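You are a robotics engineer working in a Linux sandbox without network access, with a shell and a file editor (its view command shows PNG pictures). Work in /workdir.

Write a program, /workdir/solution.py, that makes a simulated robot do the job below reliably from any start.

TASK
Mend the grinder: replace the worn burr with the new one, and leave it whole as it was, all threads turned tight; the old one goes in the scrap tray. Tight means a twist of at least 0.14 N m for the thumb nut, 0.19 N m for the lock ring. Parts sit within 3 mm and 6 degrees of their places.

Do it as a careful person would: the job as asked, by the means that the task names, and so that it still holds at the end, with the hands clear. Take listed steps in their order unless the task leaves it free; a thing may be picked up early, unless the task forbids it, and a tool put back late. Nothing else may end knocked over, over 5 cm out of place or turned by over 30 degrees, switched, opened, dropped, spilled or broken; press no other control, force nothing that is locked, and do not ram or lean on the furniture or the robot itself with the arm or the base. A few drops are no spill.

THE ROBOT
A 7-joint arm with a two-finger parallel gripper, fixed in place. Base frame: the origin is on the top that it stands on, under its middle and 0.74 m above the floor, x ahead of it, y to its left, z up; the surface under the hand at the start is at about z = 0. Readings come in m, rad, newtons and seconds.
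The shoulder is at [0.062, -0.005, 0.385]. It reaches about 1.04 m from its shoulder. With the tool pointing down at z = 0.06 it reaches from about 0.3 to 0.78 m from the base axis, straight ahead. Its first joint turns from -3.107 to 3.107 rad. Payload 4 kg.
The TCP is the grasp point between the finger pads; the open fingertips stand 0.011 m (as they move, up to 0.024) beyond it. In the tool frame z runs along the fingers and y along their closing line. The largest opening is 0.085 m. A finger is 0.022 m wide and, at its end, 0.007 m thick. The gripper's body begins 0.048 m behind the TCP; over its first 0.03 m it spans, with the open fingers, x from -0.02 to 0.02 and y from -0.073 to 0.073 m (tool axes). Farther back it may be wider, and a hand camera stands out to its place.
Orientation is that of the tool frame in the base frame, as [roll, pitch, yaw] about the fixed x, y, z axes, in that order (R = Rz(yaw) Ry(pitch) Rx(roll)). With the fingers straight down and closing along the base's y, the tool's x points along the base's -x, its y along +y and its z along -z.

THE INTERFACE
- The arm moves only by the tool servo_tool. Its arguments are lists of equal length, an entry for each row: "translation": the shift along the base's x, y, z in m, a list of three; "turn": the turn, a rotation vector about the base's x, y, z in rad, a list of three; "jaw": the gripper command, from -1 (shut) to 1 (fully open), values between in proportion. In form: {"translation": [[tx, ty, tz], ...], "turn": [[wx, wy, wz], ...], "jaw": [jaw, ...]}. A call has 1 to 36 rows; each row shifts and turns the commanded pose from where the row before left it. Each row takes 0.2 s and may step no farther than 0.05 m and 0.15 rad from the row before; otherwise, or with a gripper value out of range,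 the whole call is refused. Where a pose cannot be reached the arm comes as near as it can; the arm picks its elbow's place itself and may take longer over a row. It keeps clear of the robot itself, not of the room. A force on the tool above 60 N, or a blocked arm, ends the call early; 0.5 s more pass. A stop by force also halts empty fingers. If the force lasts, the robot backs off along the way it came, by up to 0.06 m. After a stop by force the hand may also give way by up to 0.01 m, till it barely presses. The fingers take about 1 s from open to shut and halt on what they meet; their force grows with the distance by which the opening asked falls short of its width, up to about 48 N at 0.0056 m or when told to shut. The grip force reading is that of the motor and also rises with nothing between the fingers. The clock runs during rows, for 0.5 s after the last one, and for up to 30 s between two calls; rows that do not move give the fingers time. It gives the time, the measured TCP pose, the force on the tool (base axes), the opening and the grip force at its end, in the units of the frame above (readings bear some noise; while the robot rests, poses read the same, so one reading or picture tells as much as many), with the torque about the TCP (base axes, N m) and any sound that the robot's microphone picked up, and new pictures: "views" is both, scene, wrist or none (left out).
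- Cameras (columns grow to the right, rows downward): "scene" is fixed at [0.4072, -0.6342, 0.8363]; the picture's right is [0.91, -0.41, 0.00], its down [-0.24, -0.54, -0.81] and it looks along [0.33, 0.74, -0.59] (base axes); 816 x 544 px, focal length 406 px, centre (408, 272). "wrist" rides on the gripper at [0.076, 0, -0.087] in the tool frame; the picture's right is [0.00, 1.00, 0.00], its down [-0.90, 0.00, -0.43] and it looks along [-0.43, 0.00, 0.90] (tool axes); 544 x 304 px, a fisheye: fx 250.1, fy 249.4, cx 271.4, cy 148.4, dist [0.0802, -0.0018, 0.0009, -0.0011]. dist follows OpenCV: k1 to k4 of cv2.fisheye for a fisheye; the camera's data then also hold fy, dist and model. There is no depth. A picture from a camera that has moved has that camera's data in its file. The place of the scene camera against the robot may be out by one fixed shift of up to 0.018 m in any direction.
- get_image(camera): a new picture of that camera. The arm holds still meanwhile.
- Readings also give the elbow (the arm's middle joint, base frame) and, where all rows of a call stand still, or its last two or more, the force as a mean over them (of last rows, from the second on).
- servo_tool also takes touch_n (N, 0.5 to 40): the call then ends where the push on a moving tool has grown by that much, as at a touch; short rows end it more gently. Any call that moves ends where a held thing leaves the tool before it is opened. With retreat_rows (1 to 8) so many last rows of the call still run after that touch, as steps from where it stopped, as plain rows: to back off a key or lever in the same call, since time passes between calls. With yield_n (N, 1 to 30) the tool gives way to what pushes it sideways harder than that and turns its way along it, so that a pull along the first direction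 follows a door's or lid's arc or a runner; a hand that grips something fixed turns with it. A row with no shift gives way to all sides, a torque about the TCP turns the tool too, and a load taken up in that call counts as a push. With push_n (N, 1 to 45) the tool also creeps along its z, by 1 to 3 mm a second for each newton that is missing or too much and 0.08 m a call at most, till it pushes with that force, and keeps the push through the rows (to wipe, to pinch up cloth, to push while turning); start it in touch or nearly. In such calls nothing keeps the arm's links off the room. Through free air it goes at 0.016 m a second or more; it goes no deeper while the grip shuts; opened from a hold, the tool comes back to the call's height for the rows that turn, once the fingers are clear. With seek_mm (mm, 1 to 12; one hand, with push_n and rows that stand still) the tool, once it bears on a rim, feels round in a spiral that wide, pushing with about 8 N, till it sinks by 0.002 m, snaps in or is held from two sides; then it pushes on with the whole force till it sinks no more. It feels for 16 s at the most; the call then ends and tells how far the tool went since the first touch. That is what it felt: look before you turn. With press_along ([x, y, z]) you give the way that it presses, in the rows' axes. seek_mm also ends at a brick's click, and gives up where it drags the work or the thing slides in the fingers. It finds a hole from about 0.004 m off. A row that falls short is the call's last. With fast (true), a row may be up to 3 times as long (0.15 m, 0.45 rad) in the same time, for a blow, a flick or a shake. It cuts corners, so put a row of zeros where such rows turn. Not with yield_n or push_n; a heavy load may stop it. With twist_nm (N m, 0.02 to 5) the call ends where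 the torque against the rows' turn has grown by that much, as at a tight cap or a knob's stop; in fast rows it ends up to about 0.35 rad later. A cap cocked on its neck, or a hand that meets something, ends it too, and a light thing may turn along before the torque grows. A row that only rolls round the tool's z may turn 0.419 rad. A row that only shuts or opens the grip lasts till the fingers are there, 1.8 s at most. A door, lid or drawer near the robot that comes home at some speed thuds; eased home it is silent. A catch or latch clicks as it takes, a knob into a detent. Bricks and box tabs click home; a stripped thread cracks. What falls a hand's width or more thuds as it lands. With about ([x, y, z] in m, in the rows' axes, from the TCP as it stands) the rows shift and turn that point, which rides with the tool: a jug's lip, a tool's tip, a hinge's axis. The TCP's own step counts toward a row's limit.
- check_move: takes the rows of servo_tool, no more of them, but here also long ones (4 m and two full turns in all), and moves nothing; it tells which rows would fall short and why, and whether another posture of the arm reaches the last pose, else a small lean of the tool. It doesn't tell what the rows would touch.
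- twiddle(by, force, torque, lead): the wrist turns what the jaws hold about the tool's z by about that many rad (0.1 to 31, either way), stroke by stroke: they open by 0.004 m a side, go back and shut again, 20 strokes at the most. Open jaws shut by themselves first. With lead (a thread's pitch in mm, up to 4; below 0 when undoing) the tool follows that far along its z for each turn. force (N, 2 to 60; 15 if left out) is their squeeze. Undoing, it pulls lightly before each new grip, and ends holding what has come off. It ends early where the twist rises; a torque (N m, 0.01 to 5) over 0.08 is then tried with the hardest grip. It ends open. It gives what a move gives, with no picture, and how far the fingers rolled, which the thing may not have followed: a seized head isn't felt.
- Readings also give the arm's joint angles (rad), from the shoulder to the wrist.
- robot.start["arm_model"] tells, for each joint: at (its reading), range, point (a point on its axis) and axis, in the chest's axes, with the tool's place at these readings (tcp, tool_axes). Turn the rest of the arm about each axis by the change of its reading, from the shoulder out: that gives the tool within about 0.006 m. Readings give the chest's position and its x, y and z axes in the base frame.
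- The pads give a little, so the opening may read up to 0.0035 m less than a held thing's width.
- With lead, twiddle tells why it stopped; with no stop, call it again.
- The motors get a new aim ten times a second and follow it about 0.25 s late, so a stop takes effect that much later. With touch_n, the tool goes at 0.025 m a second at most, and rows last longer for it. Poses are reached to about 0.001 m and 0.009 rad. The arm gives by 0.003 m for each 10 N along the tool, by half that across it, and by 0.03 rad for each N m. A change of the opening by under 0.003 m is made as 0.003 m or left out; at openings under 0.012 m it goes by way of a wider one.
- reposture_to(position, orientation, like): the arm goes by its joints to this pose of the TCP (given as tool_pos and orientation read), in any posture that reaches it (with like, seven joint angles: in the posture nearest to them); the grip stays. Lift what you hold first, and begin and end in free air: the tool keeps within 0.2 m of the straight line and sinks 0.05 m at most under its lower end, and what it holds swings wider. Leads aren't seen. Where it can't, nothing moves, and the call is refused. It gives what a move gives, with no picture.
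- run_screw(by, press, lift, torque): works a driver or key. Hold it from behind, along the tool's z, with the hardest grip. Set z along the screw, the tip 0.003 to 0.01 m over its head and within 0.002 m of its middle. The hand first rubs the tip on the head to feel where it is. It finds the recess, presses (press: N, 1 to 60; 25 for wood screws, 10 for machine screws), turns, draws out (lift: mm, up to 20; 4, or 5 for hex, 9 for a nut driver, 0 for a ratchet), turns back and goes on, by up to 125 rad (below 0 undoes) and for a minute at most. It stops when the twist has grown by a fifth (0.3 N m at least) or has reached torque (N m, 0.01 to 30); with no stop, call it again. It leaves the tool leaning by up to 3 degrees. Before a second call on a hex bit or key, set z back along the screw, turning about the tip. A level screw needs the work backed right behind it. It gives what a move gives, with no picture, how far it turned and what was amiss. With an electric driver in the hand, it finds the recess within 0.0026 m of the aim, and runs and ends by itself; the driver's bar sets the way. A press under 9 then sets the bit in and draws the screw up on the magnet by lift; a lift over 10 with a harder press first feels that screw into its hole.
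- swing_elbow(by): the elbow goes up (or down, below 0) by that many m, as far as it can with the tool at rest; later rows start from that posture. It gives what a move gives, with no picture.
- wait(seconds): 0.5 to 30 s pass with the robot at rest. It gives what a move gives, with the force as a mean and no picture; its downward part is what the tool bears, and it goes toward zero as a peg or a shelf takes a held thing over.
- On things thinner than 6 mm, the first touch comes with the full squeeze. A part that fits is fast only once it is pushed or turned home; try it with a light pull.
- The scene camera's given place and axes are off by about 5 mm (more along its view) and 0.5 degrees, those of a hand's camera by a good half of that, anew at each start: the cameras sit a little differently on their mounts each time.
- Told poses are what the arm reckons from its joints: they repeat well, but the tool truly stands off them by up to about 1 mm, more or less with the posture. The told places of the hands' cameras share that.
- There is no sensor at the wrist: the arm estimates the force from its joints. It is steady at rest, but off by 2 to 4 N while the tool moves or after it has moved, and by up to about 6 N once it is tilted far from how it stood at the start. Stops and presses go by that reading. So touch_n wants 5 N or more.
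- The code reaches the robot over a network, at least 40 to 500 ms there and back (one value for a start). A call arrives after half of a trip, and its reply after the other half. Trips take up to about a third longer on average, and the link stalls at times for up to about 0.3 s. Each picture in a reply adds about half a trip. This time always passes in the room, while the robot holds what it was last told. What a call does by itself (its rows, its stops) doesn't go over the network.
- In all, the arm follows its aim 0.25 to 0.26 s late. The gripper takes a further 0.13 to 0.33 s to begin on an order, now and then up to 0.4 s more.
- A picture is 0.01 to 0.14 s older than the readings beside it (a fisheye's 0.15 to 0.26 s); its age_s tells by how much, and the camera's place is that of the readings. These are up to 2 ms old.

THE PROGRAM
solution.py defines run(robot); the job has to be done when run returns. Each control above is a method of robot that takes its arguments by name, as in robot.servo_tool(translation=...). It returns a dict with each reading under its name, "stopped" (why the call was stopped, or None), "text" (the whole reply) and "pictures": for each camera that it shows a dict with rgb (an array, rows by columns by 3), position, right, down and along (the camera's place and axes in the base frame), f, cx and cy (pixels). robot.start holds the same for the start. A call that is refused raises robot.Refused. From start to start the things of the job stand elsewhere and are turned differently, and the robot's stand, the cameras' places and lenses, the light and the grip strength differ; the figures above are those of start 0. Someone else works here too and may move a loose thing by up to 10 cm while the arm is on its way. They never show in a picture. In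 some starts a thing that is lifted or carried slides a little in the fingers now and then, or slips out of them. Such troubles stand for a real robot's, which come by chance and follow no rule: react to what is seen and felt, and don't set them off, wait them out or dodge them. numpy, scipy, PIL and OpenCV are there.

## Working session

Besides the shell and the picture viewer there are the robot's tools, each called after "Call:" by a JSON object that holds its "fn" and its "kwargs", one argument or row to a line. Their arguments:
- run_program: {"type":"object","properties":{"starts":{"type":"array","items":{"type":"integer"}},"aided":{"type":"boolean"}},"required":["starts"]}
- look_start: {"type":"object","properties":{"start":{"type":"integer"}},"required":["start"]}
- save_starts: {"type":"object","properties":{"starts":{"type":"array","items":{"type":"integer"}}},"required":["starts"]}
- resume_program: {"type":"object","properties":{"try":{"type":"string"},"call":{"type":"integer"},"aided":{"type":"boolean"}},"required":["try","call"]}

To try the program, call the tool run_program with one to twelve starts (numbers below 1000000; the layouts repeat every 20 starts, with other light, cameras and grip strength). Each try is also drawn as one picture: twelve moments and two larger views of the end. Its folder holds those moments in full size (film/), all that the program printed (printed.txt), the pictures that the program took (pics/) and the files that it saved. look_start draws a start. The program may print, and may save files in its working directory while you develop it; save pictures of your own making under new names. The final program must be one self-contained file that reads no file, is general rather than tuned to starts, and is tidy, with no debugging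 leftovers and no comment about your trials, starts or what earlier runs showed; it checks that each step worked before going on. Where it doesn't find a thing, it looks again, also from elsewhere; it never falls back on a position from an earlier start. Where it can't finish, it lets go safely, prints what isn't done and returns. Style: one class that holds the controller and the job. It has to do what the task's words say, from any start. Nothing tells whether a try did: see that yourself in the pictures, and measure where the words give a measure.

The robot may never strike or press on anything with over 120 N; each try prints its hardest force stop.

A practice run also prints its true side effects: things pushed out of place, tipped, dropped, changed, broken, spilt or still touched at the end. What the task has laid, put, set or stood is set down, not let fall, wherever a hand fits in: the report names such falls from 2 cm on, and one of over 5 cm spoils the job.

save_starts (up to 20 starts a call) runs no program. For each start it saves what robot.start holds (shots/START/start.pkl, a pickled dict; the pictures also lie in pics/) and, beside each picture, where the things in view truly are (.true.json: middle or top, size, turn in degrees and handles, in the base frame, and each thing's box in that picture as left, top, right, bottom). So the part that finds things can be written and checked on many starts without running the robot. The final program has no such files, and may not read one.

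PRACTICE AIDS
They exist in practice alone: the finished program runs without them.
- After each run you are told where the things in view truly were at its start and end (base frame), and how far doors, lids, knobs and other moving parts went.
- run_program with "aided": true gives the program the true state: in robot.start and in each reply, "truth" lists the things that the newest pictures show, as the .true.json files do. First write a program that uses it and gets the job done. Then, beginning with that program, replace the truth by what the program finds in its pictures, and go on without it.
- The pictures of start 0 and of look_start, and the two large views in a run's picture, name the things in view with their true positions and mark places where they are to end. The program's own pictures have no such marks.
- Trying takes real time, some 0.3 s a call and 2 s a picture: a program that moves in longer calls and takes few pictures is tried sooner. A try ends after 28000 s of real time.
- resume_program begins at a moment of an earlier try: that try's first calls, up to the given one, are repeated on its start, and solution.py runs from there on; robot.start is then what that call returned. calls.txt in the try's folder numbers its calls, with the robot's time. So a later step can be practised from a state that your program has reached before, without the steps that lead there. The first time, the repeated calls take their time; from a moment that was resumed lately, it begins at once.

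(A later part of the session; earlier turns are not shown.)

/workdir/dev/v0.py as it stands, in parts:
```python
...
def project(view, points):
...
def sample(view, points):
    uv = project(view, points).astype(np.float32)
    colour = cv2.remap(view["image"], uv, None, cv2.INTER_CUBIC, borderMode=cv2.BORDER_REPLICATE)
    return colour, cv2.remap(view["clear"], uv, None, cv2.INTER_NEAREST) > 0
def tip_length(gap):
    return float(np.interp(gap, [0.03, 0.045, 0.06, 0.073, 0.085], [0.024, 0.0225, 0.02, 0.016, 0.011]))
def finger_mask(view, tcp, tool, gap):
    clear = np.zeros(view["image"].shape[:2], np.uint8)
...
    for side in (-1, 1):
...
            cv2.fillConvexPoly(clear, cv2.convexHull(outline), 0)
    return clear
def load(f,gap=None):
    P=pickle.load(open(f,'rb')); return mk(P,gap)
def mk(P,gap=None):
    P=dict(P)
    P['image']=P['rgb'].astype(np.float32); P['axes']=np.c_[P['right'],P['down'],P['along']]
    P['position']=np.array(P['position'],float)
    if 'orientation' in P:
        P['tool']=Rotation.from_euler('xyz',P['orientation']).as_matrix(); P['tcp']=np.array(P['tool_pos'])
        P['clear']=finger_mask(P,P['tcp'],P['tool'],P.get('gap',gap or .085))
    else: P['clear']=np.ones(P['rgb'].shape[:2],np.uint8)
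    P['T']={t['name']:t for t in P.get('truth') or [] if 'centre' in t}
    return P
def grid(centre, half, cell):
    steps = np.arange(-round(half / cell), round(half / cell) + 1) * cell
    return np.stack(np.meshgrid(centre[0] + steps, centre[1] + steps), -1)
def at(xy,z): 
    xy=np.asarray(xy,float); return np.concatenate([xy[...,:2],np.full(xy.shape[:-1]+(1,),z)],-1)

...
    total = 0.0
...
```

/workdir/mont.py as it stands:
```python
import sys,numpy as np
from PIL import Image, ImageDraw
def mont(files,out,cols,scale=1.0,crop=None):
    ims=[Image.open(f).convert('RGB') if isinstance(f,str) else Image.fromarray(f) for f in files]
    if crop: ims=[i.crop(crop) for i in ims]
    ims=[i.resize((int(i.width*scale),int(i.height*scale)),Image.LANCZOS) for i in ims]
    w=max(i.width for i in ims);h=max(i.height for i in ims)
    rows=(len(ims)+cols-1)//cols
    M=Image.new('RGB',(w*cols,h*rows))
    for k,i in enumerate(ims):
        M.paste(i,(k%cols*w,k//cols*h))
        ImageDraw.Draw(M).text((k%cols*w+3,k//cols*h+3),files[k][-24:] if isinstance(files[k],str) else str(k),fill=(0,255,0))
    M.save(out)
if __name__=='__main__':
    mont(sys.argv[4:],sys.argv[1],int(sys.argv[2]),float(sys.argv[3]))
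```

View /workdir/v/a.png

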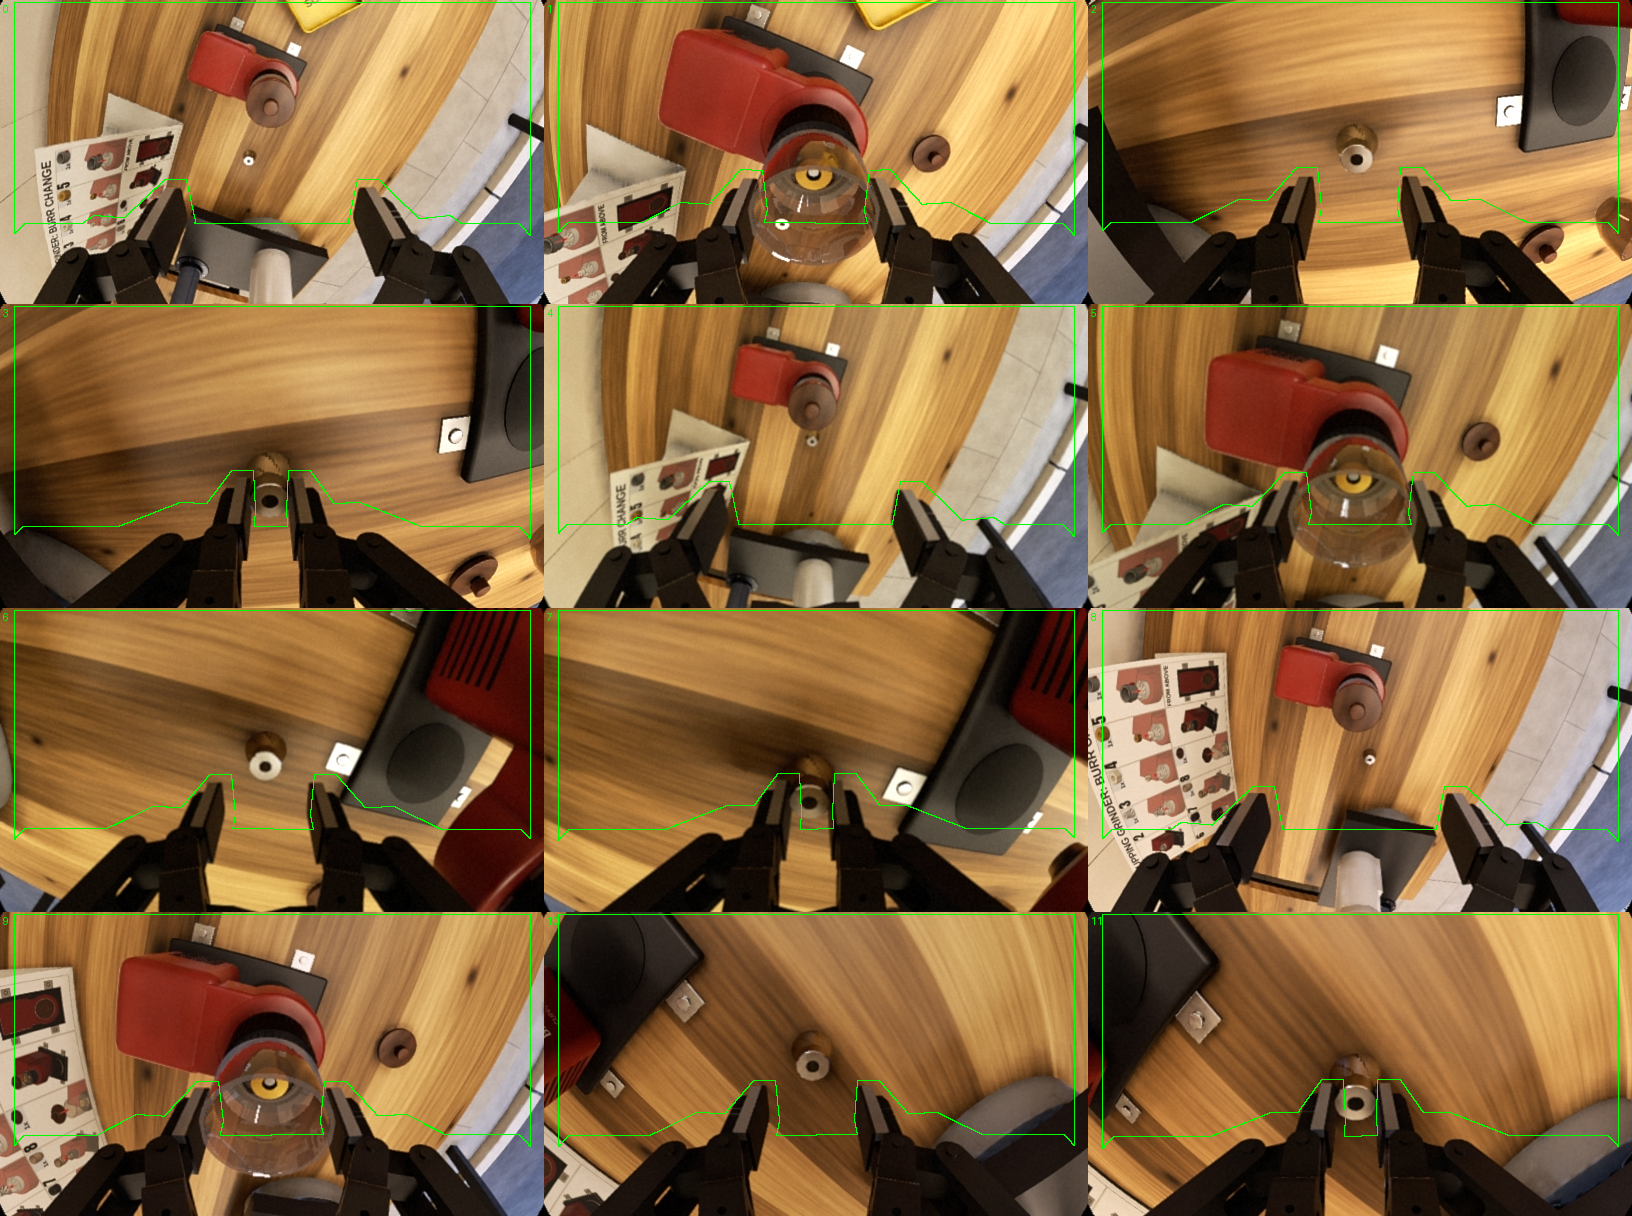

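```bash
cd /workdir && python3 - <<'E'
s=open('dev/v0.py').read()
a=s.index('def finger_mask'); b=s.index('def load(')
s=s[:a]+'''def finger_mask(view, tcp, tool, gap):
    clear = np.zeros(view["image"].shape[:2], np.uint8)
    clear[2:-24, 14:-14] = 1
    tip, half = tip_length(gap), gap / 2 - 0.0005
    finger = [(half, tip), (half + 0.011, tip), (half + 0.02, tip - 0.04), (half, tip - 0.07)]
    linkage = [(half + 0.002, tip - 0.044), (half + 0.03, tip - 0.044), (0.078, -0.052), (0.078, -0.075), (half + 0.002, -0.075)]
    for side in (-1, 1):
        for profile, width in ((finger, 0.012), (linkage, 0.017)):
            corners = np.array([(x, side * y, z) for x in (-width, width) for y, z in profile])
            outline = project(view, tcp + corners @ tool.T).round().astype(np.int32)
            cv2.fillConvexPoly(clear, cv2.convexHull(outline), 0)
    return clear
'''+s[b:]
s+='''
def rim_scores(view, centre, half, cell, rims):
    """For every place of a grid, how well circles (radius, height) round it follow edges."""
    pad = int(max(r for r, _ in rims) / cell) + 3
    plane = grid(centre, (round(half / cell) + pad) * cell, cell)
    total = 0.0
    for radius, height in rims:
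        colour, seen = sample(view, at(plane, centre[2] + height))
        shade = cv2.GaussianBlur(np.log(np.maximum(colour, 0) + 25.0), (0, 0), 0.7)
        slope = cv2.Sobel(shade, -1, 1, 0, scale=0.125) + 1j * cv2.Sobel(shade, -1, 0, 1, scale=0.125)
        edge = (slope ** 2).mean(2) / ((np.abs(slope) ** 2).mean(2) + 0.02 ** 2) * seen
        spoke = grid((0, 0), pad * cell, cell) @ [1, 1j]
        band = np.exp(-0.5 * ((np.abs(spoke) - radius) / (0.6 * cell)) ** 2)
        band /= band.sum()
        kernel = band * np.exp(2j * np.angle(spoke))
        match = cv2.filter2D(edge.real, -1, kernel.real) + cv2.filter2D(edge.imag, -1, kernel.imag)
        total = total + match / np.maximum(cv2.filter2D(seen.astype(float), -1, band), 0.7)
    return plane[pad:-pad, pad:-pad], total[pad:-pad, pad:-pad] / len(rims)
def rim_points(view, foot, radius, height, reach):
    angles = np.linspace(0, 2 * np.pi, int(np.clip(radius * 6000, 32, 120)), endpoint=False)
    spokes = np.c_[np.cos(angles), np.sin(angles)]
    offsets = np.linspace(-1.3 * reach, 1.3 * reach, 33)
    colour, seen = sample(view, at(foot[:2] + spokes[:, None] * (radius + offsets)[:, None], foot[2] + height))
    step = offsets[1] - offsets[0]
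    pixel = np.linalg.norm(view["position"] - foot - [0, 0, height]) / view["f"]
    slope = np.linalg.norm(ndimage.gaussian_filter1d(colour, 0.5 * pixel / step, 1, order=1, mode="nearest"), axis=2) * pixel / step
    inner = slope[:, 1:-1]
    peaks = inner * (inner >= slope[:, :-2]) * (inner > slope[:, 2:]) * np.exp(-(offsets[1:-1] / reach) ** 2)
    rows, best = np.arange(len(angles)), peaks.argmax(1) + 1
    left, top, right = slope[rows, best - 1], slope[rows, best], slope[rows, best + 1]
    found = offsets[best] + step * np.clip(0.5 * (right - left) / np.maximum(2 * top - left - right, 1e-6), -1, 1)
    weight = top ** 2 / (top ** 2 + 12.0 ** 2) * seen.all(1) * (peaks.max(1) > 0)
    return spokes, found, weight, pixel
def fit_rims(view, foot, rims, full=False):
    foot = np.array(foot, float); grow = np.zeros(len(rims))
    for reach in (0.002, 0.0012, 0.0012):
        rows, misses, weights = [], [], []
        for k, (radius, height) in enumerate(rims):
            spokes, found, weight, pixel = rim_points(view, foot, radius + grow[k], height, reach)
            rows.append(np.c_[spokes, np.tile(np.eye(len(rims))[k], (len(spokes), 1))]); misses.append(found); weights.append(weight)
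        rows, misses, weights = np.vstack(rows), np.hstack(misses), np.hstack(weights)
        change = np.zeros(2 + len(rims))
        for scale in (2.0, 1.0, 0.6, 0.4, 0.4):
            trust = weights / (1 + ((misses - rows @ change) / (scale * pixel)) ** 2) ** 2
            change = np.linalg.solve(rows.T @ (rows * trust[:, None]) + 0.2 * np.eye(len(change)), rows.T @ (trust * misses))
        foot[:2] += change[:2]; grow = np.clip(grow + change[2:], -0.001, 0.001)
    if full: return foot, trust.mean(), grow
    return foot, trust.mean()
def locate(view, near, half, rims, cell=None):
    cell = cell or np.linalg.norm(view['position']-near)/view['f']*0.8
    plane, sc = rim_scores(view, near, half, cell, rims)
    i=np.unravel_index(sc.argmax(),sc.shape)
    return (*fit_rims(view, [*plane[i], near[2]], rims, True), sc[i])
def corrected(view, m):
    return dict(view, position=view['position']+view['axes']@m[:3], axes=view['axes']@Rotation.from_rotvec(m[3:6]).as_matrix())
'''
open('dev/v0.py','w').write(s)
E
cat > t3.py <<'E'
import sys; sys.path.insert(0,'dev')
from v0 import *
np.set_printoptions(precision=2,suppress=True,linewidth=200)
for s in (1,2,3,5,7,8,10,12,13,14,17,19):
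  for n,g in (('s0',.085),('s1',.085),('c0',.085),('c1',.085),('c2',.085)):
    P=load(f'runs/010_start{s}/{n}.pkl',g); G=np.array([*P['T']['lock ring']['centre'][:2],.216])
    f,q,gr,sc=locate(P,G,.05,[(.029,.011),(.0085,.028)])
    print(s,n,(f-G)[:2]*1000,round(q,2),gr*1000,round(sc,2))
E
python3 t3.py
```

```text
1 s0 [-0.33  1.97] 0.43 [-0.47  0.02] 0.7
1 s1 [-1.1  -1.15] 0.54 [-0.36 -0.1 ] 0.75
1 c0 [0.71 1.47] 0.36 [-0.16  0.26] 0.79
1 c1 [-0.76  0.67] 0.45 [0.06 0.37] 0.87
1 c2 [2.21 0.06] 0.46 [-0.36  0.11] 0.81
2 s0 [-4.65  4.06] 0.37 [-0.75  0.04] 0.68
2 s1 [-6.41 -4.53] 0.42 [-0.56 -0.23] 0.63
2 c0 [-3.45  4.18] 0.36 [-0.81  0.09] 0.75
2 c1 [-5.45 -1.94] 0.36 [-0.57  0.27] 0.8
2 c2 [3.65 1.05] 0.22 [-0.6  -0.71] 0.74
3 s0 [-0.96 -3.22] 0.42 [-0.98  0.07] 0.67
3 s1 [-0.85  0.78] 0.32 [0.4  0.73] 0.65
3 c0 [-0.09 -2.39] 0.28 [-0.75  0.13] 0.69
3 c1 [ 0.23 -0.32] 0.43 [-0.79  0.03] 0.76
3 c2 [-1.66 -2.71] 0.24 [-0.78 -0.81] 0.71
5 s0 [ 2.7  -4.25] 0.49 [ 0.54 -0.9 ] 0.7
5 s1 [0.3  2.02] 0.47 [-0.43 -0.06] 0.76
5 c0 [ 1.76 -2.94] 0.37 [0.05 0.32] 0.79
5 c1 [-0.3  1.6] 0.37 [-0.43 -0.33] 0.88
5 c2 [-2.93 -4.21] 0.38 [-0.11  0.41] 0.79
7 s0 [-0.44 -2.98] 0.35 [0.13 0.21] 0.71
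7 s1 [ 2.42 -0.8 ] 0.44 [-0.03 -0.01] 0.71
7 c0 [-1.15 -2.34] 0.32 [ 0.52 -0.51] 0.76
7 c1 [ 2.49 -1.5 ] 0.31 [-0.06 -0.16] 0.85
7 c2 [-2.38  1.59] 0.31 [0.3  0.05] 0.74
8 s0 [ 1.51 -2.15] 0.32 [-0.35 -0.08] 0.69
8 s1 [-1.06  1.41] 0.44 [-0.63  0.08] 0.71
8 c0 [ 2.37 -1.34] 0.4 [-0.49  0.15] 0.77
8 c1 [-1.17  2.62] 0.41 [-0.2   0.37] 0.83
8 c2 [-1.74 -4.74] 0.39 [-0.62  0.19] 0.78
10 s0 [-1.13  2.02] 0.4 [-0.24 -0.03] 0.71
10 s1 [-3.22 -0.05] 0.42 [-0.22 -0.1 ] 0.81
10 c0 [-0.27  1.56] 0.42 [0.32 0.47] 0.81
10 c1 [-1.83  0.04] 0.36 [0.03 0.13] 0.8
10 c2 [ 1.29 -0.56] 0.41 [ 0.44 -0.45] 0.85
12 s0 [-1.2   2.93] 0.31 [-0.42 -0.12] 0.61
12 s1 [-4.34 -1.89] 0.41 [-0.83 -0.2 ] 0.69
12 c0 [0.29 3.06] 0.27 [-0.74  0.1 ] 0.71
12 c1 [-4.31  0.36] 0.4 [-0.5   0.24] 0.79
12 c2 [ 3.57 -1.85] 0.28 [-0.43 -0.64] 0.75
13 s0 [-0.82 -1.68] 0.48 [-0.29 -0.1 ] 0.75
13 s1 [ 0.36 -1.69] 0.47 [-0.42 -0.07] 0.71
13 c0 [-0.51 -1.55] 0.44 [-0.48  0.08] 0.81
13 c1 [ 0.65 -0.73] 0.46 [-0.12  0.39] 0.84
13 c2 [-0.7   0.13] 0.37 [-0.53  0.03] 0.76
14 s0 [2.56 4.74] 0.41 [-0.16 -0.04] 0.74
14 s1 [-2.43  3.18] 0.46 [-0.21 -0.26] 0.79
14 c0 [1.5  3.49] 0.36 [0.21 0.45] 0.83
14 c1 [-1.82  1.89] 0.31 [0.08 0.35] 0.77
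14 c2 [ 2.97 -0.09] 0.28 [-0.22  0.02] 0.85
17 s0 [-0.39 -1.52] 0.39 [ 0.27 -0.61] 0.73
17 s1 [-1.23  0.14] 0.47 [-0.68 -0.19] 0.7
17 c0 [-0.38 -0.55] 0.4 [-0.65 -0.21] 0.73
17 c1 [-0.05  0.81] 0.4 [-0.4   0.28] 0.81
17 c2 [-1.44 -0.52] 0.42 [-0.92 -0.15] 0.73
19 s0 [ 1.46 -5.49] 0.54 [ 0.41 -1.  ] 0.73
19 s1 [6.85 2.36] 0.51 [ 0.28 -0.83] 0.75
19 c0 [ 0.55 -4.97] 0.4 [-0.09  0.29] 0.85
19 c1 [5.44 0.91] 0.35 [-0.47  0.02] 0.78
19 c2 [-5.61  0.45] 0.47 [-0.1   0.36] 0.83
```

```bash
cd /workdir && cat >> dev/v0.py <<'E'
def ramp(value, low, high):
    return np.clip((value - low) / (high - low), 0.0, 1.0)
def hues(colour):
    shade = np.log(np.maximum(colour, 0) + 12.0)
    return shade[..., 0] - shade[..., 1], shade[..., 1] - shade[..., 2]
def redness(colour):
    warm, yellow = hues(colour)
    return ramp(warm - 0.7 * np.maximum(yellow, 0), 0.35, 0.65)
E
cat > t3.py <<'E'
import sys; sys.path.insert(0,'dev')
from v0 import *
import json,glob
from mont import mont
np.set_printoptions(precision=2,suppress=True,linewidth=200)
L=[]
for s in range(20):
    S=pickle.load(open(f'shots/{s}/start.pkl','rb'))
    T=json.load(open(glob.glob(f'shots/{s}/pics/*scene.true.json')[0])); T=T['things'] if isinstance(T,dict) else T
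    g=np.array([t for t in T if t['name']=='lock ring'][0]['centre'][:2])
    P=mk(S['pictures']['scene'])
    pl=grid((0.06,0),.8,.005); col,seen=sample(P,at(pl,.11)); r=np.linalg.norm(pl-[.06,0],axis=2)
    red=redness(col)*seen*(r>.2)*(r<.8)
    sm=cv2.GaussianBlur(red,(0,0),6)
    L.append(np.uint8(np.clip(col*seen[...,None]*(1-red[...,None])+red[...,None]*[0,255,255],0,255))[::-1])
    out=[]
    for k in range(3):
        i=np.unravel_index(sm.argmax(),sm.shape); out.append((round(float(sm[i]),2),round(float(np.linalg.norm(pl[i]-g)),3))); sm[np.linalg.norm(pl-pl[i],axis=2)<.18]=0
    print(s,out)
mont(L,'v/a.png',5)
E
python3 t3.py
```

```text
0 [(0.58, 0.022), (0.36, 0.262), (0.04, 0.16)]
1 [(0.6, 0.018), (0.33, 0.24), (0.05, 0.17)]
2 [(0.67, 0.022), (0.38, 0.22), (0.29, 0.73)]
3 [(0.59, 0.032), (0.32, 0.276), (0.17, 0.746)]
4 [(0.57, 0.024), (0.35, 0.243), (0.26, 0.648)]
5 [(0.8, 0.094), (0.11, 0.449), (0.11, 0.308)]
6 [(0.7, 0.011), (0.38, 0.314), (0.12, 0.175)]
7 [(0.66, 0.025), (0.4, 0.255), (0.37, 0.633)]
8 [(0.67, 0.03), (0.37, 0.28), (0.22, 0.813)]
9 [(0.72, 0.014), (0.36, 0.278), (0.34, 0.679)]
10 [(0.83, 0.083), (0.08, 0.279), (0.07, 0.248)]
11 [(0.68, 0.032), (0.32, 0.168), (0.05, 0.601)]
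12 [(0.67, 0.018), (0.37, 0.246), (0.23, 0.77)]
13 [(0.58, 0.03), (0.36, 0.259), (0.02, 0.61)]
14 [(0.6, 0.031), (0.37, 0.32), (0.06, 0.161)]
15 [(0.76, 0.016), (0.37, 0.235), (0.09, 0.18)]
16 [(0.67, 0.015), (0.37, 0.258), (0.29, 0.727)]
17 [(0.84, 0.081), (0.09, 0.32), (0.05, 0.268)]
18 [(0.67, 0.052), (0.36, 0.293), (0.29, 0.765)]
19 [(0.9, 0.042), (0.34, 0.229), (0.06, 1.125)]
```

View /workdir/v/a.png

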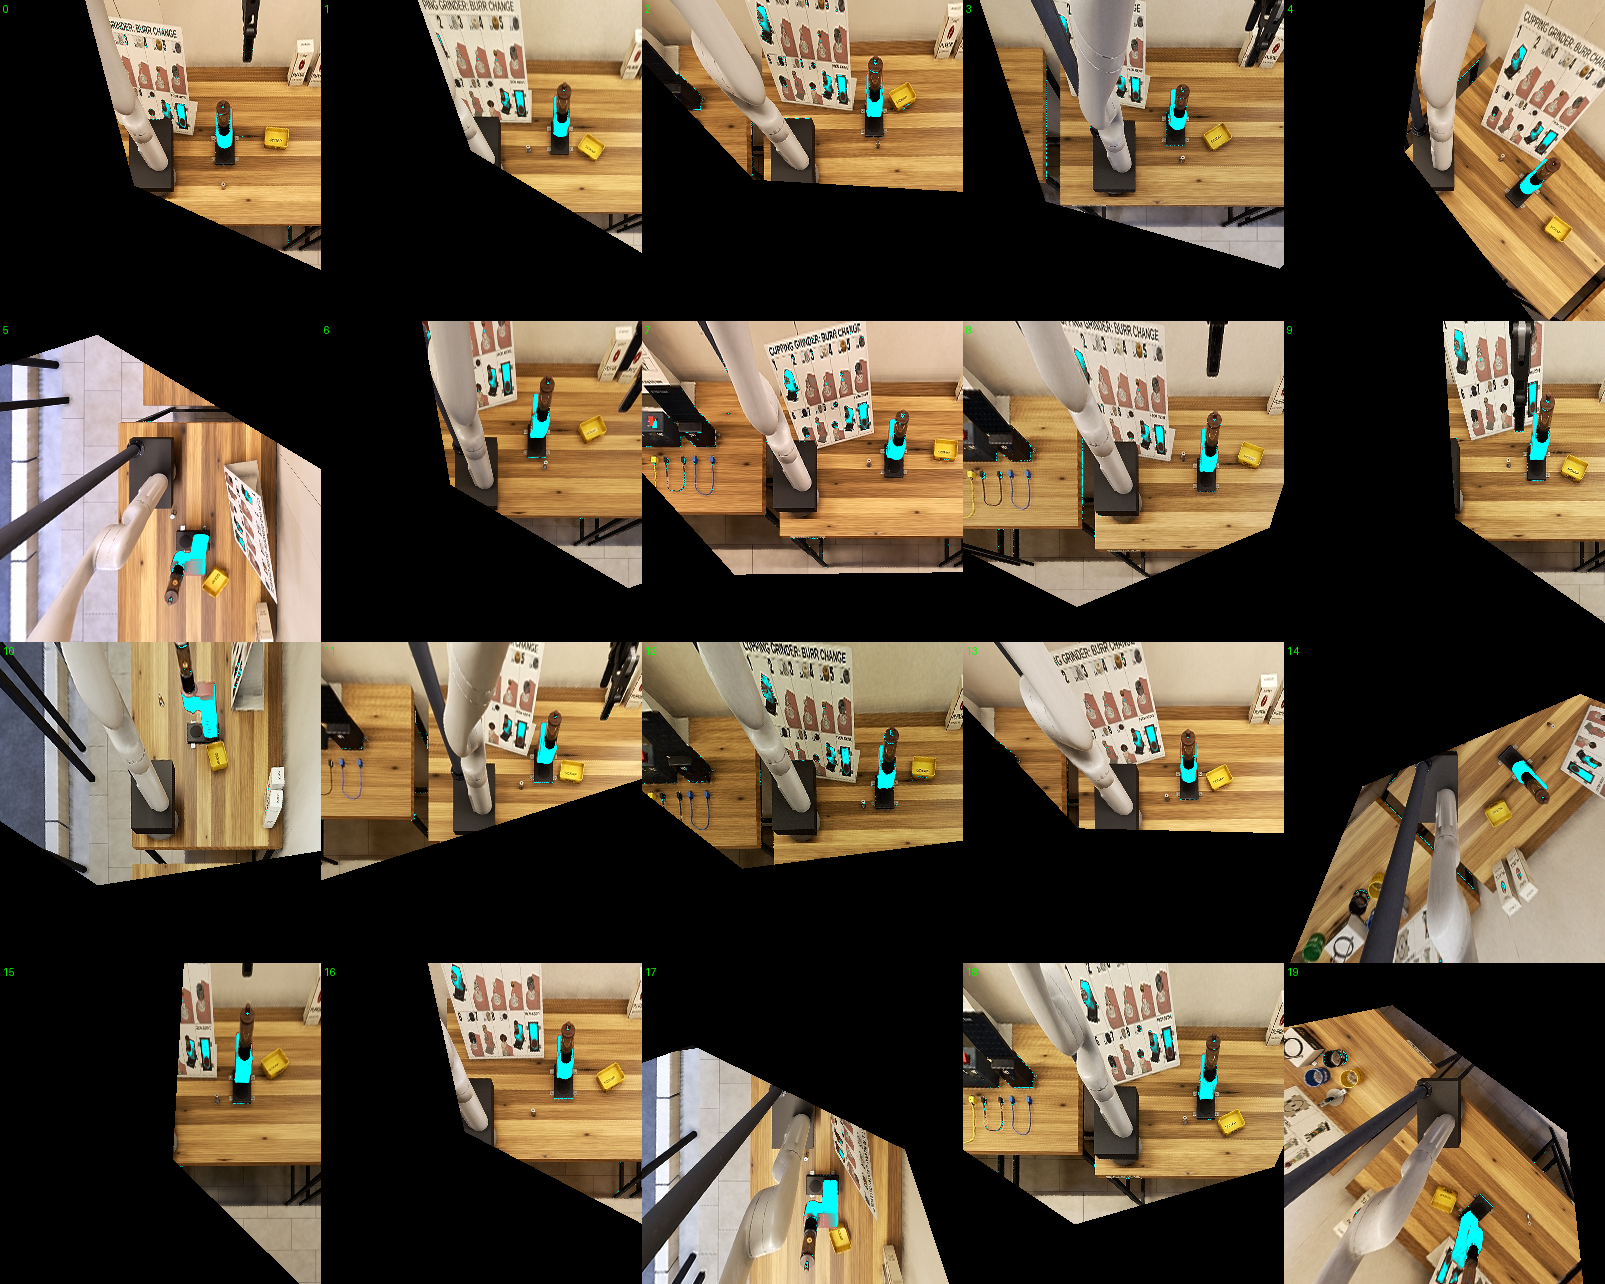

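```bash
cd /workdir && cat > t3.py <<'E'
import sys; sys.path.insert(0,'dev')
from v0 import *
from mont import mont
np.set_printoptions(precision=2,suppress=True,linewidth=200)
L=[]
for s in (1,2,3,5,7,8,10,12,13,14,17,19):
    V=[load(f'runs/010_start{s}/{n}.pkl') for n in ('s0','s1','s2')]
    T={}; [T.update(P['T']) for P in V]
    g=np.array(T['lock ring']['centre'][:2]); gy=np.radians(T['lock ring']['yaw']); tr=T['scrap tray']['centre']
    pl=grid(g,.45,.004); r=np.linalg.norm(pl-g,axis=2)
    S=[sample(P,at(pl,0)) for P in V]
    allc=np.vstack([c[m&(r<.3)] for c,m in S]); w,y=hues(allc); w0,y0=np.median(w),np.median(y)
    out=[]
    for P,(c,m) in zip(V,S):
        cc,mm=sample(P,at(grid(g+.09*np.array([-np.sin(gy),np.cos(gy)]),.02,.004),.13)); a=[np.median(x[mm]) if mm.any() else 9 for x in hues(cc)]
        cc,mm=sample(P,at(grid(tr,.03,.004),.01)); b=[np.median(x[mm]) if mm.any() else 9 for x in hues(cc)]
        out+=[np.array(a)-[w0,y0],np.array(b)-[w0,y0]]
    print(s,np.array([w0,y0]),'red',*out[::2],'tray',*out[1::2])
    if s in(1,5,8,10,14,19):
      for c,m in S:
        w,y=hues(c); L.append(np.uint8(np.clip(c*m[...,None],0,255))[::-1])
      for c,m in S:
        w,y=hues(c); L.append(np.uint8(np.clip(np.dstack([(w-w0)*400+128,(y-y0)*200+128,(y-y0)*0+128])*m[...,None],0,255))[::-1])
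mont(L,'v/a.png',6,1.2)
E
python3 t3.py
```

```text
Traceback (most recent call last):
  File "/workdir/t3.py", line 9, in <module>
    g=np.array(T['lock ring']['centre'][:2]); gy=np.radians(T['lock ring']['yaw']); tr=T['scrap tray']['centre']
                                                                                       ~^^^^^^^^^^^^^^
KeyError: 'scrap tray'
```

View /workdir/v/a.png

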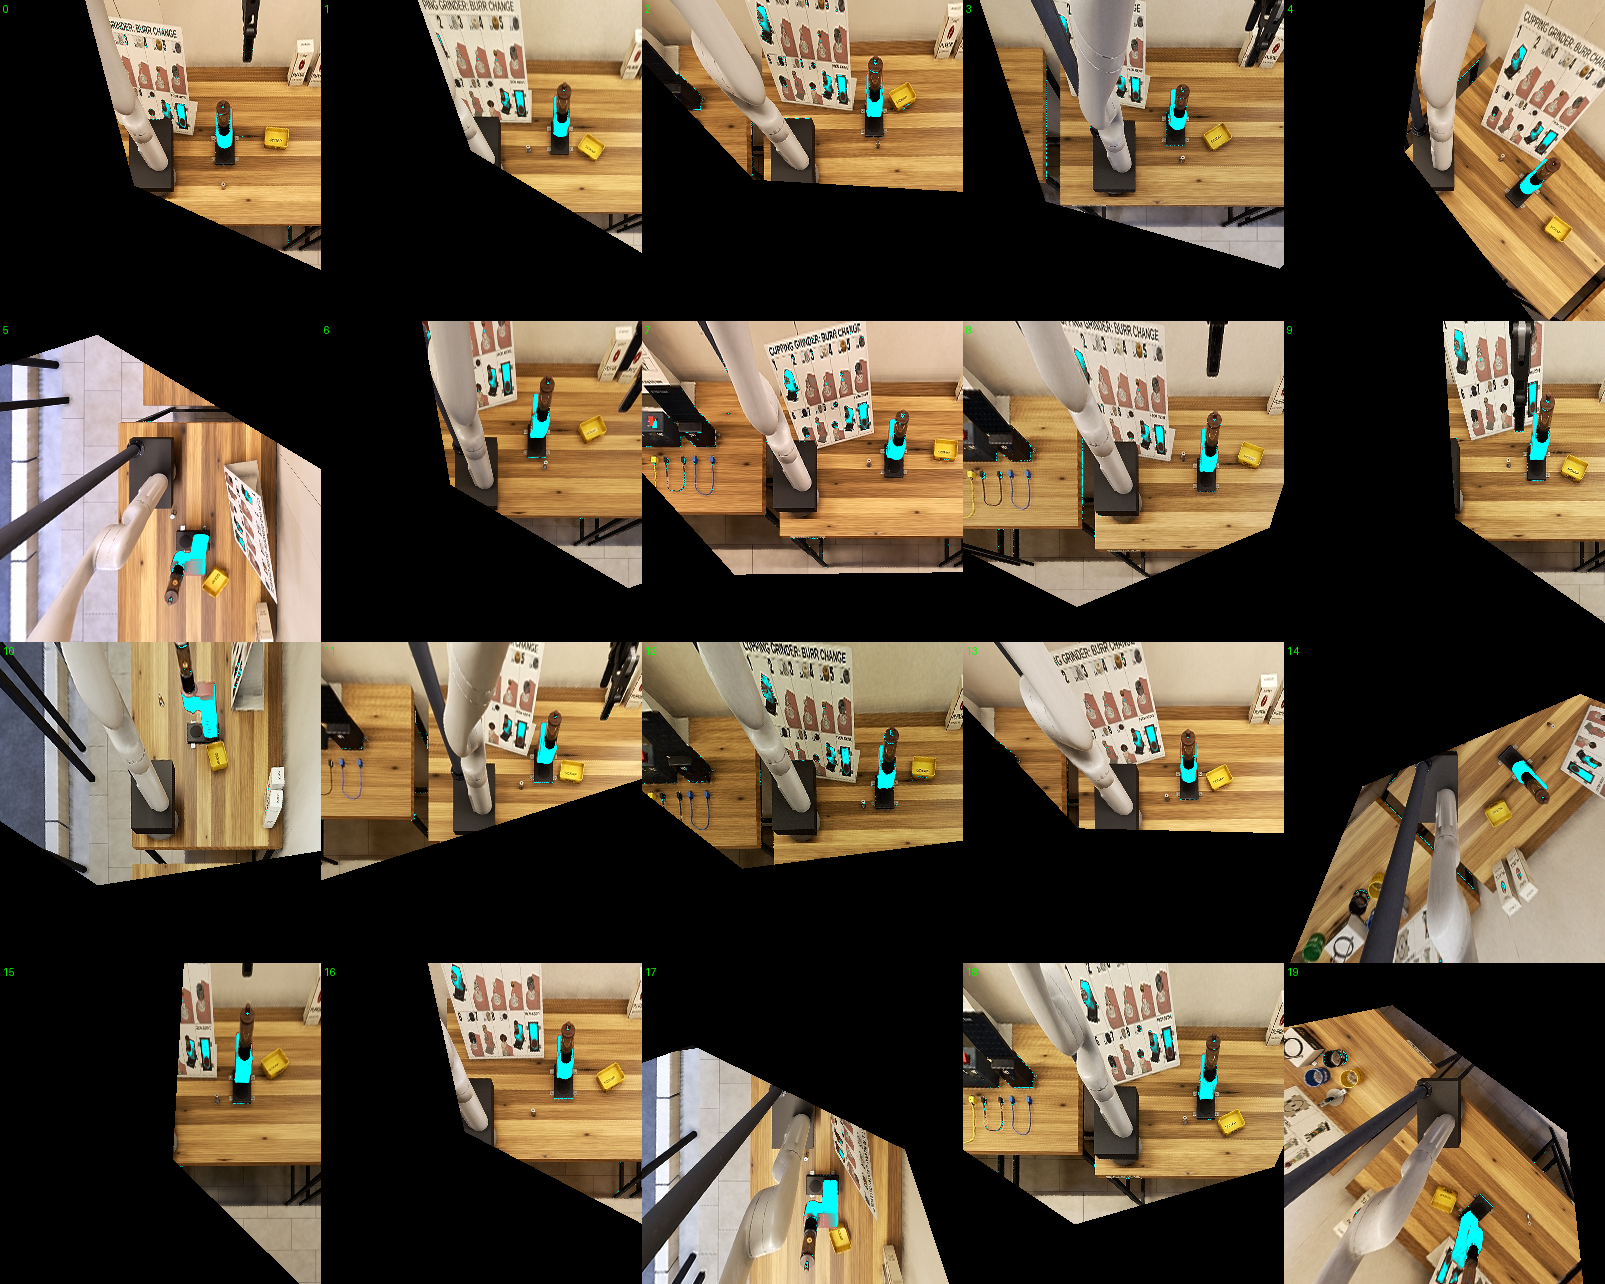

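```bash
cd /workdir && sed -i "s/P\['T'\]={t\['name'\]:t for t in P.get('truth') or \[\] if 'centre' in t}/P['T']={t['name']:dict(t,centre=t.get('centre',t.get('top'))) for t in P.get('truth') or []}/" dev/v0.py && python3 t3.py
```

```text
1 [0.28 0.45] red [ 0.7  -0.16] [ 0.6 -0.2] [ 0.71 -0.14] tray [-0.15  0.18] [-0.16  0.1 ] [-0.14  0.44]
2 [0.25 0.41] red [ 0.71 -0.16] [ 0.65 -0.17] [ 0.74 -0.11] tray [8.75 8.59] [-0.09  0.67] [-0.09  0.71]
3 [0.29 0.45] red [ 0.71 -0.17] [ 0.62 -0.2 ] [ 0.7  -0.16] tray [-0.19 -0.12] [-0.17  0.21] [-0.16  0.24]
5 [0.32 0.47] red [ 0.72 -0.16] [ 0.61 -0.21] [ 0.72 -0.15] tray [8.68 8.53] [-0.13  0.69] [-0.12  0.77]
7 [0.25 0.4 ] red [ 0.72 -0.15] [ 0.62 -0.19] [ 0.7  -0.13] tray [8.75 8.6 ] [-0.14  0.48] [-0.13  0.71]
8 [0.17 0.31] red [ 0.7  -0.11] [ 0.59 -0.16] [ 0.71 -0.09] tray [8.83 8.69] [-0.08  0.53] [-0.07  0.67]
10 [0.29 0.44] red [ 0.7  -0.16] [ 0.69 -0.14] [ 0.64 -0.19] tray [-0.1   0.55] [-0.09  0.66] [-0.1   0.61]
12 [0.28 0.51] red [ 0.73 -0.15] [ 0.64 -0.19] [ 0.72 -0.12] tray [8.72 8.49] [-0.12  0.68] [-0.1   0.76]
13 [0.22 0.39] red [ 0.69 -0.15] [ 0.58 -0.2 ] [ 0.7  -0.12] tray [-0.12  0.35] [-0.14  0.29] [-0.12  0.6 ]
14 [0.25 0.36] red [ 0.69 -0.16] [ 0.69 -0.12] [ 0.66 -0.18] tray [-0.11  0.73] [-0.11  0.78] [8.75 8.64]
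17 [0.27 0.44] red [ 0.73 -0.13] [ 0.59 -0.19] [ 0.7  -0.13] tray [8.73 8.56] [-0.13  0.59] [-0.12  0.7 ]
19 [0.26 0.41] red [ 0.65 -0.17] [ 0.7  -0.13] [ 0.67 -0.17] tray [-0.12  0.64] [-0.12  0.71] [8.74 8.59]
```

View /workdir/v/a.png

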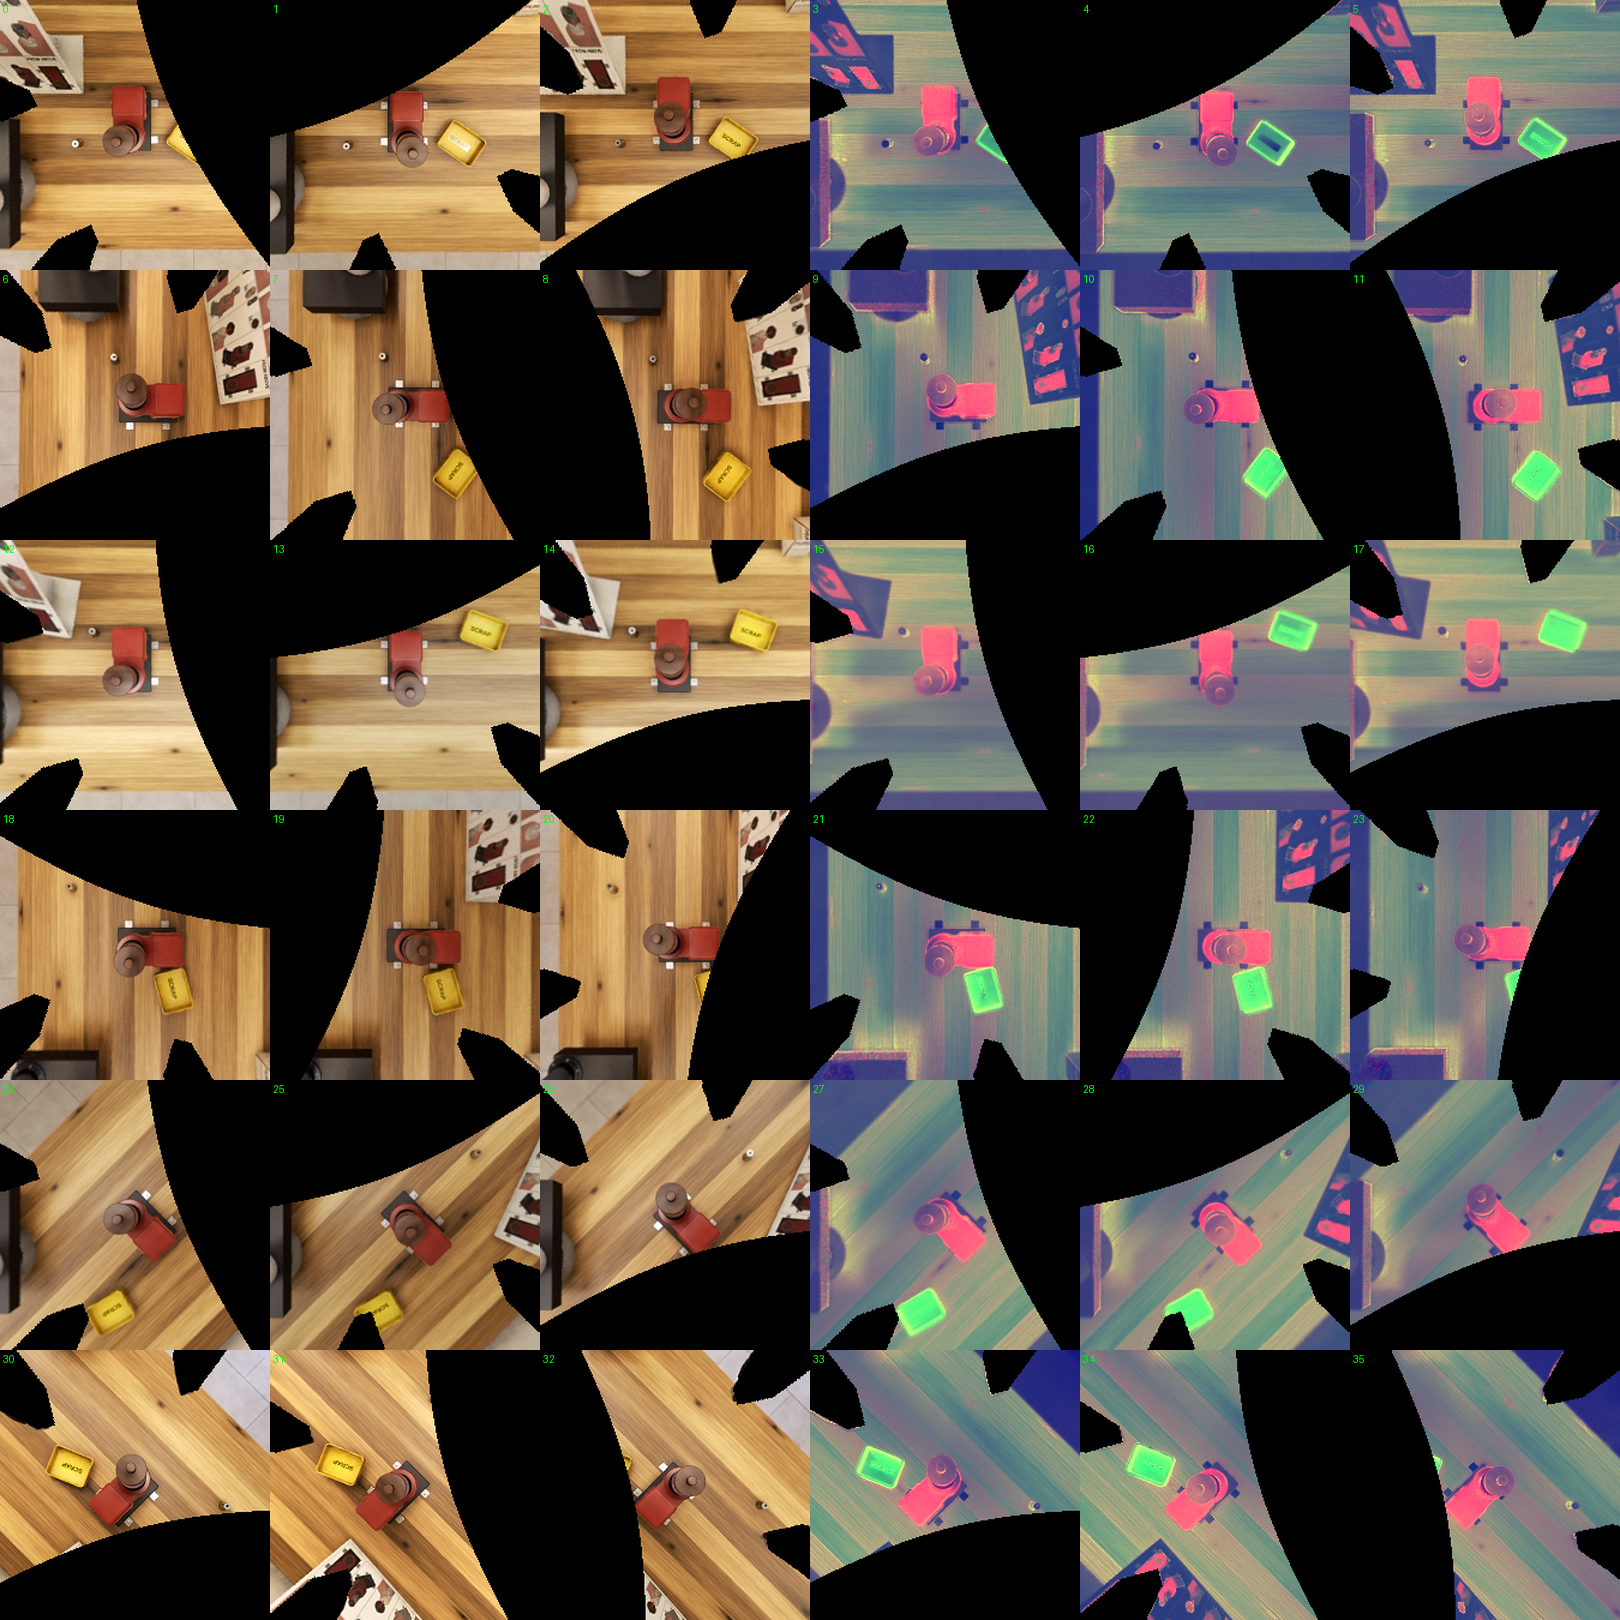

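```bash
cd /workdir && cat >> dev/v0.py <<'E'
def calib(obs, g):
    """obs: (view, point seen through the uncorrected view)"""
    def res(x):
        out=[]
        for v,p,sig in obs:
            out+=list((project(corrected(v,x[:6]),[x[6],x[7],p[2]])-project(v,p))/sig)
        return np.r_[out,x[:3]/.003,x[3:6]/.005,(x[6:8]-g)/.0007]
    r=optimize.least_squares(res,np.r_[np.zeros(6),g],x_scale=.001,loss='soft_l1')
    return r.x,r.fun[:-8]
def rh(view,foot,rs,hs):
    ang=np.linspace(0,2*np.pi,90,endpoint=False); sp=np.c_[np.cos(ang),np.sin(ang)]; out=[]
    for h in hs:
        c,m=sample(view,at(foot[:2]+sp[:,None]*rs[:,None],foot[2]+h))
        gr=np.linalg.norm(ndimage.gaussian_filter1d(c,1.5,1,order=1),axis=2)*4
        out.append((gr/(gr+15)*m).sum(0)/np.maximum(m.sum(0),50))
    return np.array(out)
E
cat > t3.py <<'E'
import sys; sys.path.insert(0,'dev')
from v0 import *
from mont import mont
import glob
np.set_printoptions(precision=2,suppress=True,linewidth=200)
def L0(n,g=.085): return load(sorted(glob.glob(f'runs/00?_start0/{n}.pkl'))[0],g)
g=np.array([.39,.12]); obs=[]
for n in 'f0 f1 f2 f3 g0 g1 g2'.split():
    P=L0(n); f,q,gr,sc=locate(P,np.r_[g,.169],.01,[(.0105,.012)]); obs.append((P,f+[0,0,.012],.3)); print(n,(f[:2]-g)*1000,q,gr*1000)
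for n in 'g0 g1 g2 g3 g4 h0 h2 h3 h5 h7 i0 i1 i2 j3 j5'.split():
    P=L0(n); f,q,gr,sc=locate(P,np.r_[g,.146],.01,[(.026,0),(.0235,0)]); obs.append((P,f,.3)); print(n,(f[:2]-g)*1000,q,gr*1000)
m,r=calib(obs,g); print(m*1000,r)
rs=np.arange(.002,.034,.0001); ims=[]
sets={'lid':[('a0',.085,.216),('a1',.085,.216),('a2',.085,.216),('a3',.085,.216),('a4',.085,.216),('m3',.045,.216)],
'hop':[('b0',.085,.162),('b1',.085,.162),('b2',.085,.162),('b3',.085,.162),('b4',.085,.162)],
'ring':[('c0',.085,.135),('c1',.085,.135),('e0',.059,'lock ring'),('e1',.085,'lock ring'),('m0',.059,'lock ring')],
'rb':[('f0',.085,.132),('f1',.085,.132),('f2',.085,.132),('f3',.046,.132),('f4',.046,'ring burr'),('f5',.07,'ring burr')],
'nut':[(n,.085,.169) for n in 'f0 f1 f2 f3 g0 g1 g2'.split()]+[('h1',.04,'thumb nut')],
'feeder':[('h2',.085,.16),('h3',.085,.16),('h5',.0204,'bean feeder'),('h6',.04,'bean feeder')],
'burr':[('h7',.04,.134),('j0',.0204,'new burr'),('j1',.0204,'new burr'),('h8',.0204,'worn burr'),('j3',.04,.134)]}
for k,vs in sets.items():
    hs=np.arange(-.002,.066,.0005); A=0
    for n,gp,z in vs:
        P=corrected(L0(n,gp),m)
        foot=np.r_[m[6:8],z] if not isinstance(z,str) else np.r_[P['T'][z]['centre'][:2],P['T'][z]['foot_top_z'][0]]
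        A=A+rh(P,foot,rs,hs)/len(vs)
    pk=(ndimage.maximum_filter(A,(9,15))==A); idx=sorted(zip(A[pk],*np.nonzero(pk)))[::-1][:5]
    print(k,[(round(float(a),2),round(rs[j]*1000,1).item(),round(hs[i]*1000,1).item()) for a,i,j in idx])
    ims.append(cv2.resize(cv2.applyColorMap(np.uint8(np.clip(A/.8,0,1)*255),cv2.COLORMAP_TURBO)[::-1,:,::-1],(320,680)))
mont(ims,'v/a.png',7,.7)
E
python3 t3.py
```

```text
f0 [-1.11 -0.65] 0.5579979929155334 [0.83]
f1 [ 2.42 -0.51] 0.683485662369523 [0.83]
f2 [ 1.86 -0.43] 0.4265472943506394 [0.77]
f3 [-3.74 -0.85] 0.6320122967274817 [1.]
g0 [-1.68 -0.56] 0.6474136158443419 [0.88]
g1 [10.6  -0.12] 0.491735391110164 [0.04]
g2 [ 1.37 -0.57] 0.3897001912860593 [0.8]
g0 [ 1.38 -1.03] 0.1866678914409271 [0.6  0.24]
g1 [2.4  1.55] 0.21659358294666345 [0.86 0.1 ]
g2 [ 4.09 -0.31] 0.48461581659672814 [1.   0.78]
g3 [ 1.36 -0.8 ] 0.17906196062914734 [0.84 0.57]
g4 [-0.81 -1.51] 0.18761906272969764 [0.43 0.11]
h0 [3.2  1.22] 0.22917496107497967 [-0.02 -0.02]
h2 [-2.02 -0.69] 0.18030131919836395 [0.69 0.34]
h3 [2.9  0.99] 0.24279973496566534 [0.8 0.2]
h5 [0.76 1.64] 0.29367962274226994 [ 0.35 -0.19]
h7 [-2.16 -0.39] 0.18445026064902784 [0.68 0.11]
i0 [-0.39  1.41] 0.25299902793056755 [0.63 0.03]
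i1 [2.82 0.98] 0.29156620506455505 [0.79 0.19]
i2 [6.29 0.19] 0.13221570087895268 [-0.16  0.42]
j3 [0.19 1.65] 0.2691192300162735 [ 0.43 -0.23]
j5 [-6.44  1.61] 0.17745853766363281 [ 0.6  -0.25]
[ -0.88   1.87   9.45   4.11   3.4   17.79 389.01 120.24] [ -1.01  -0.55  -4.91  -1.71  -0.53   0.7    1.48   0.62   0.83  -1.2   -0.37  77.33  -1.8   -0.32  -3.93   6.75   8.8   -2.73  -3.69  -0.19  -2.29   7.93  11.39  -1.69   2.22   6.78  -2.12  -8.72
   4.74   0.55   6.24   0.03  -1.19 -10.13   8.81  -1.37   4.79   0.06  -0.47   6.76   8.74  -0.75  -1.28  20.54]
lid [(0.37, 29.2, 8.5), (0.37, 28.3, 11.0), (0.28, 7.7, 26.5), (0.23, 33.5, -1.5), (0.21, 11.4, 65.5)]
hop [(0.5, 10.7, 19.0), (0.49, 3.9, 19.5), (0.33, 3.3, 30.0), (0.31, 2.7, 37.5), (0.31, 28.5, 18.5)]
ring [(0.47, 3.2, 57.0), (0.47, 28.3, 36.0), (0.41, 28.9, 0.0), (0.39, 10.8, 46.5), (0.39, 19.5, 35.0)]
rb [(0.65, 16.5, 28.5), (0.64, 4.0, 49.0), (0.57, 22.9, 28.5), (0.56, 10.5, 49.0), (0.43, 26.4, 13.5)]
nut [(0.76, 4.2, 12.0), (0.69, 10.5, 12.0), (0.45, 10.9, 1.0), (0.35, 6.2, 5.0), (0.35, 16.3, 3.5)]
feeder [(0.59, 3.9, 11.5), (0.53, 3.3, 20.0), (0.51, 9.8, 10.5), (0.45, 10.5, 3.0), (0.35, 4.2, 28.0)]
burr [(0.6, 4.1, 27.5), (0.51, 10.2, 27.0), (0.45, 15.0, 1.5), (0.44, 2.9, 44.5), (0.43, 23.5, 11.5)]
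```

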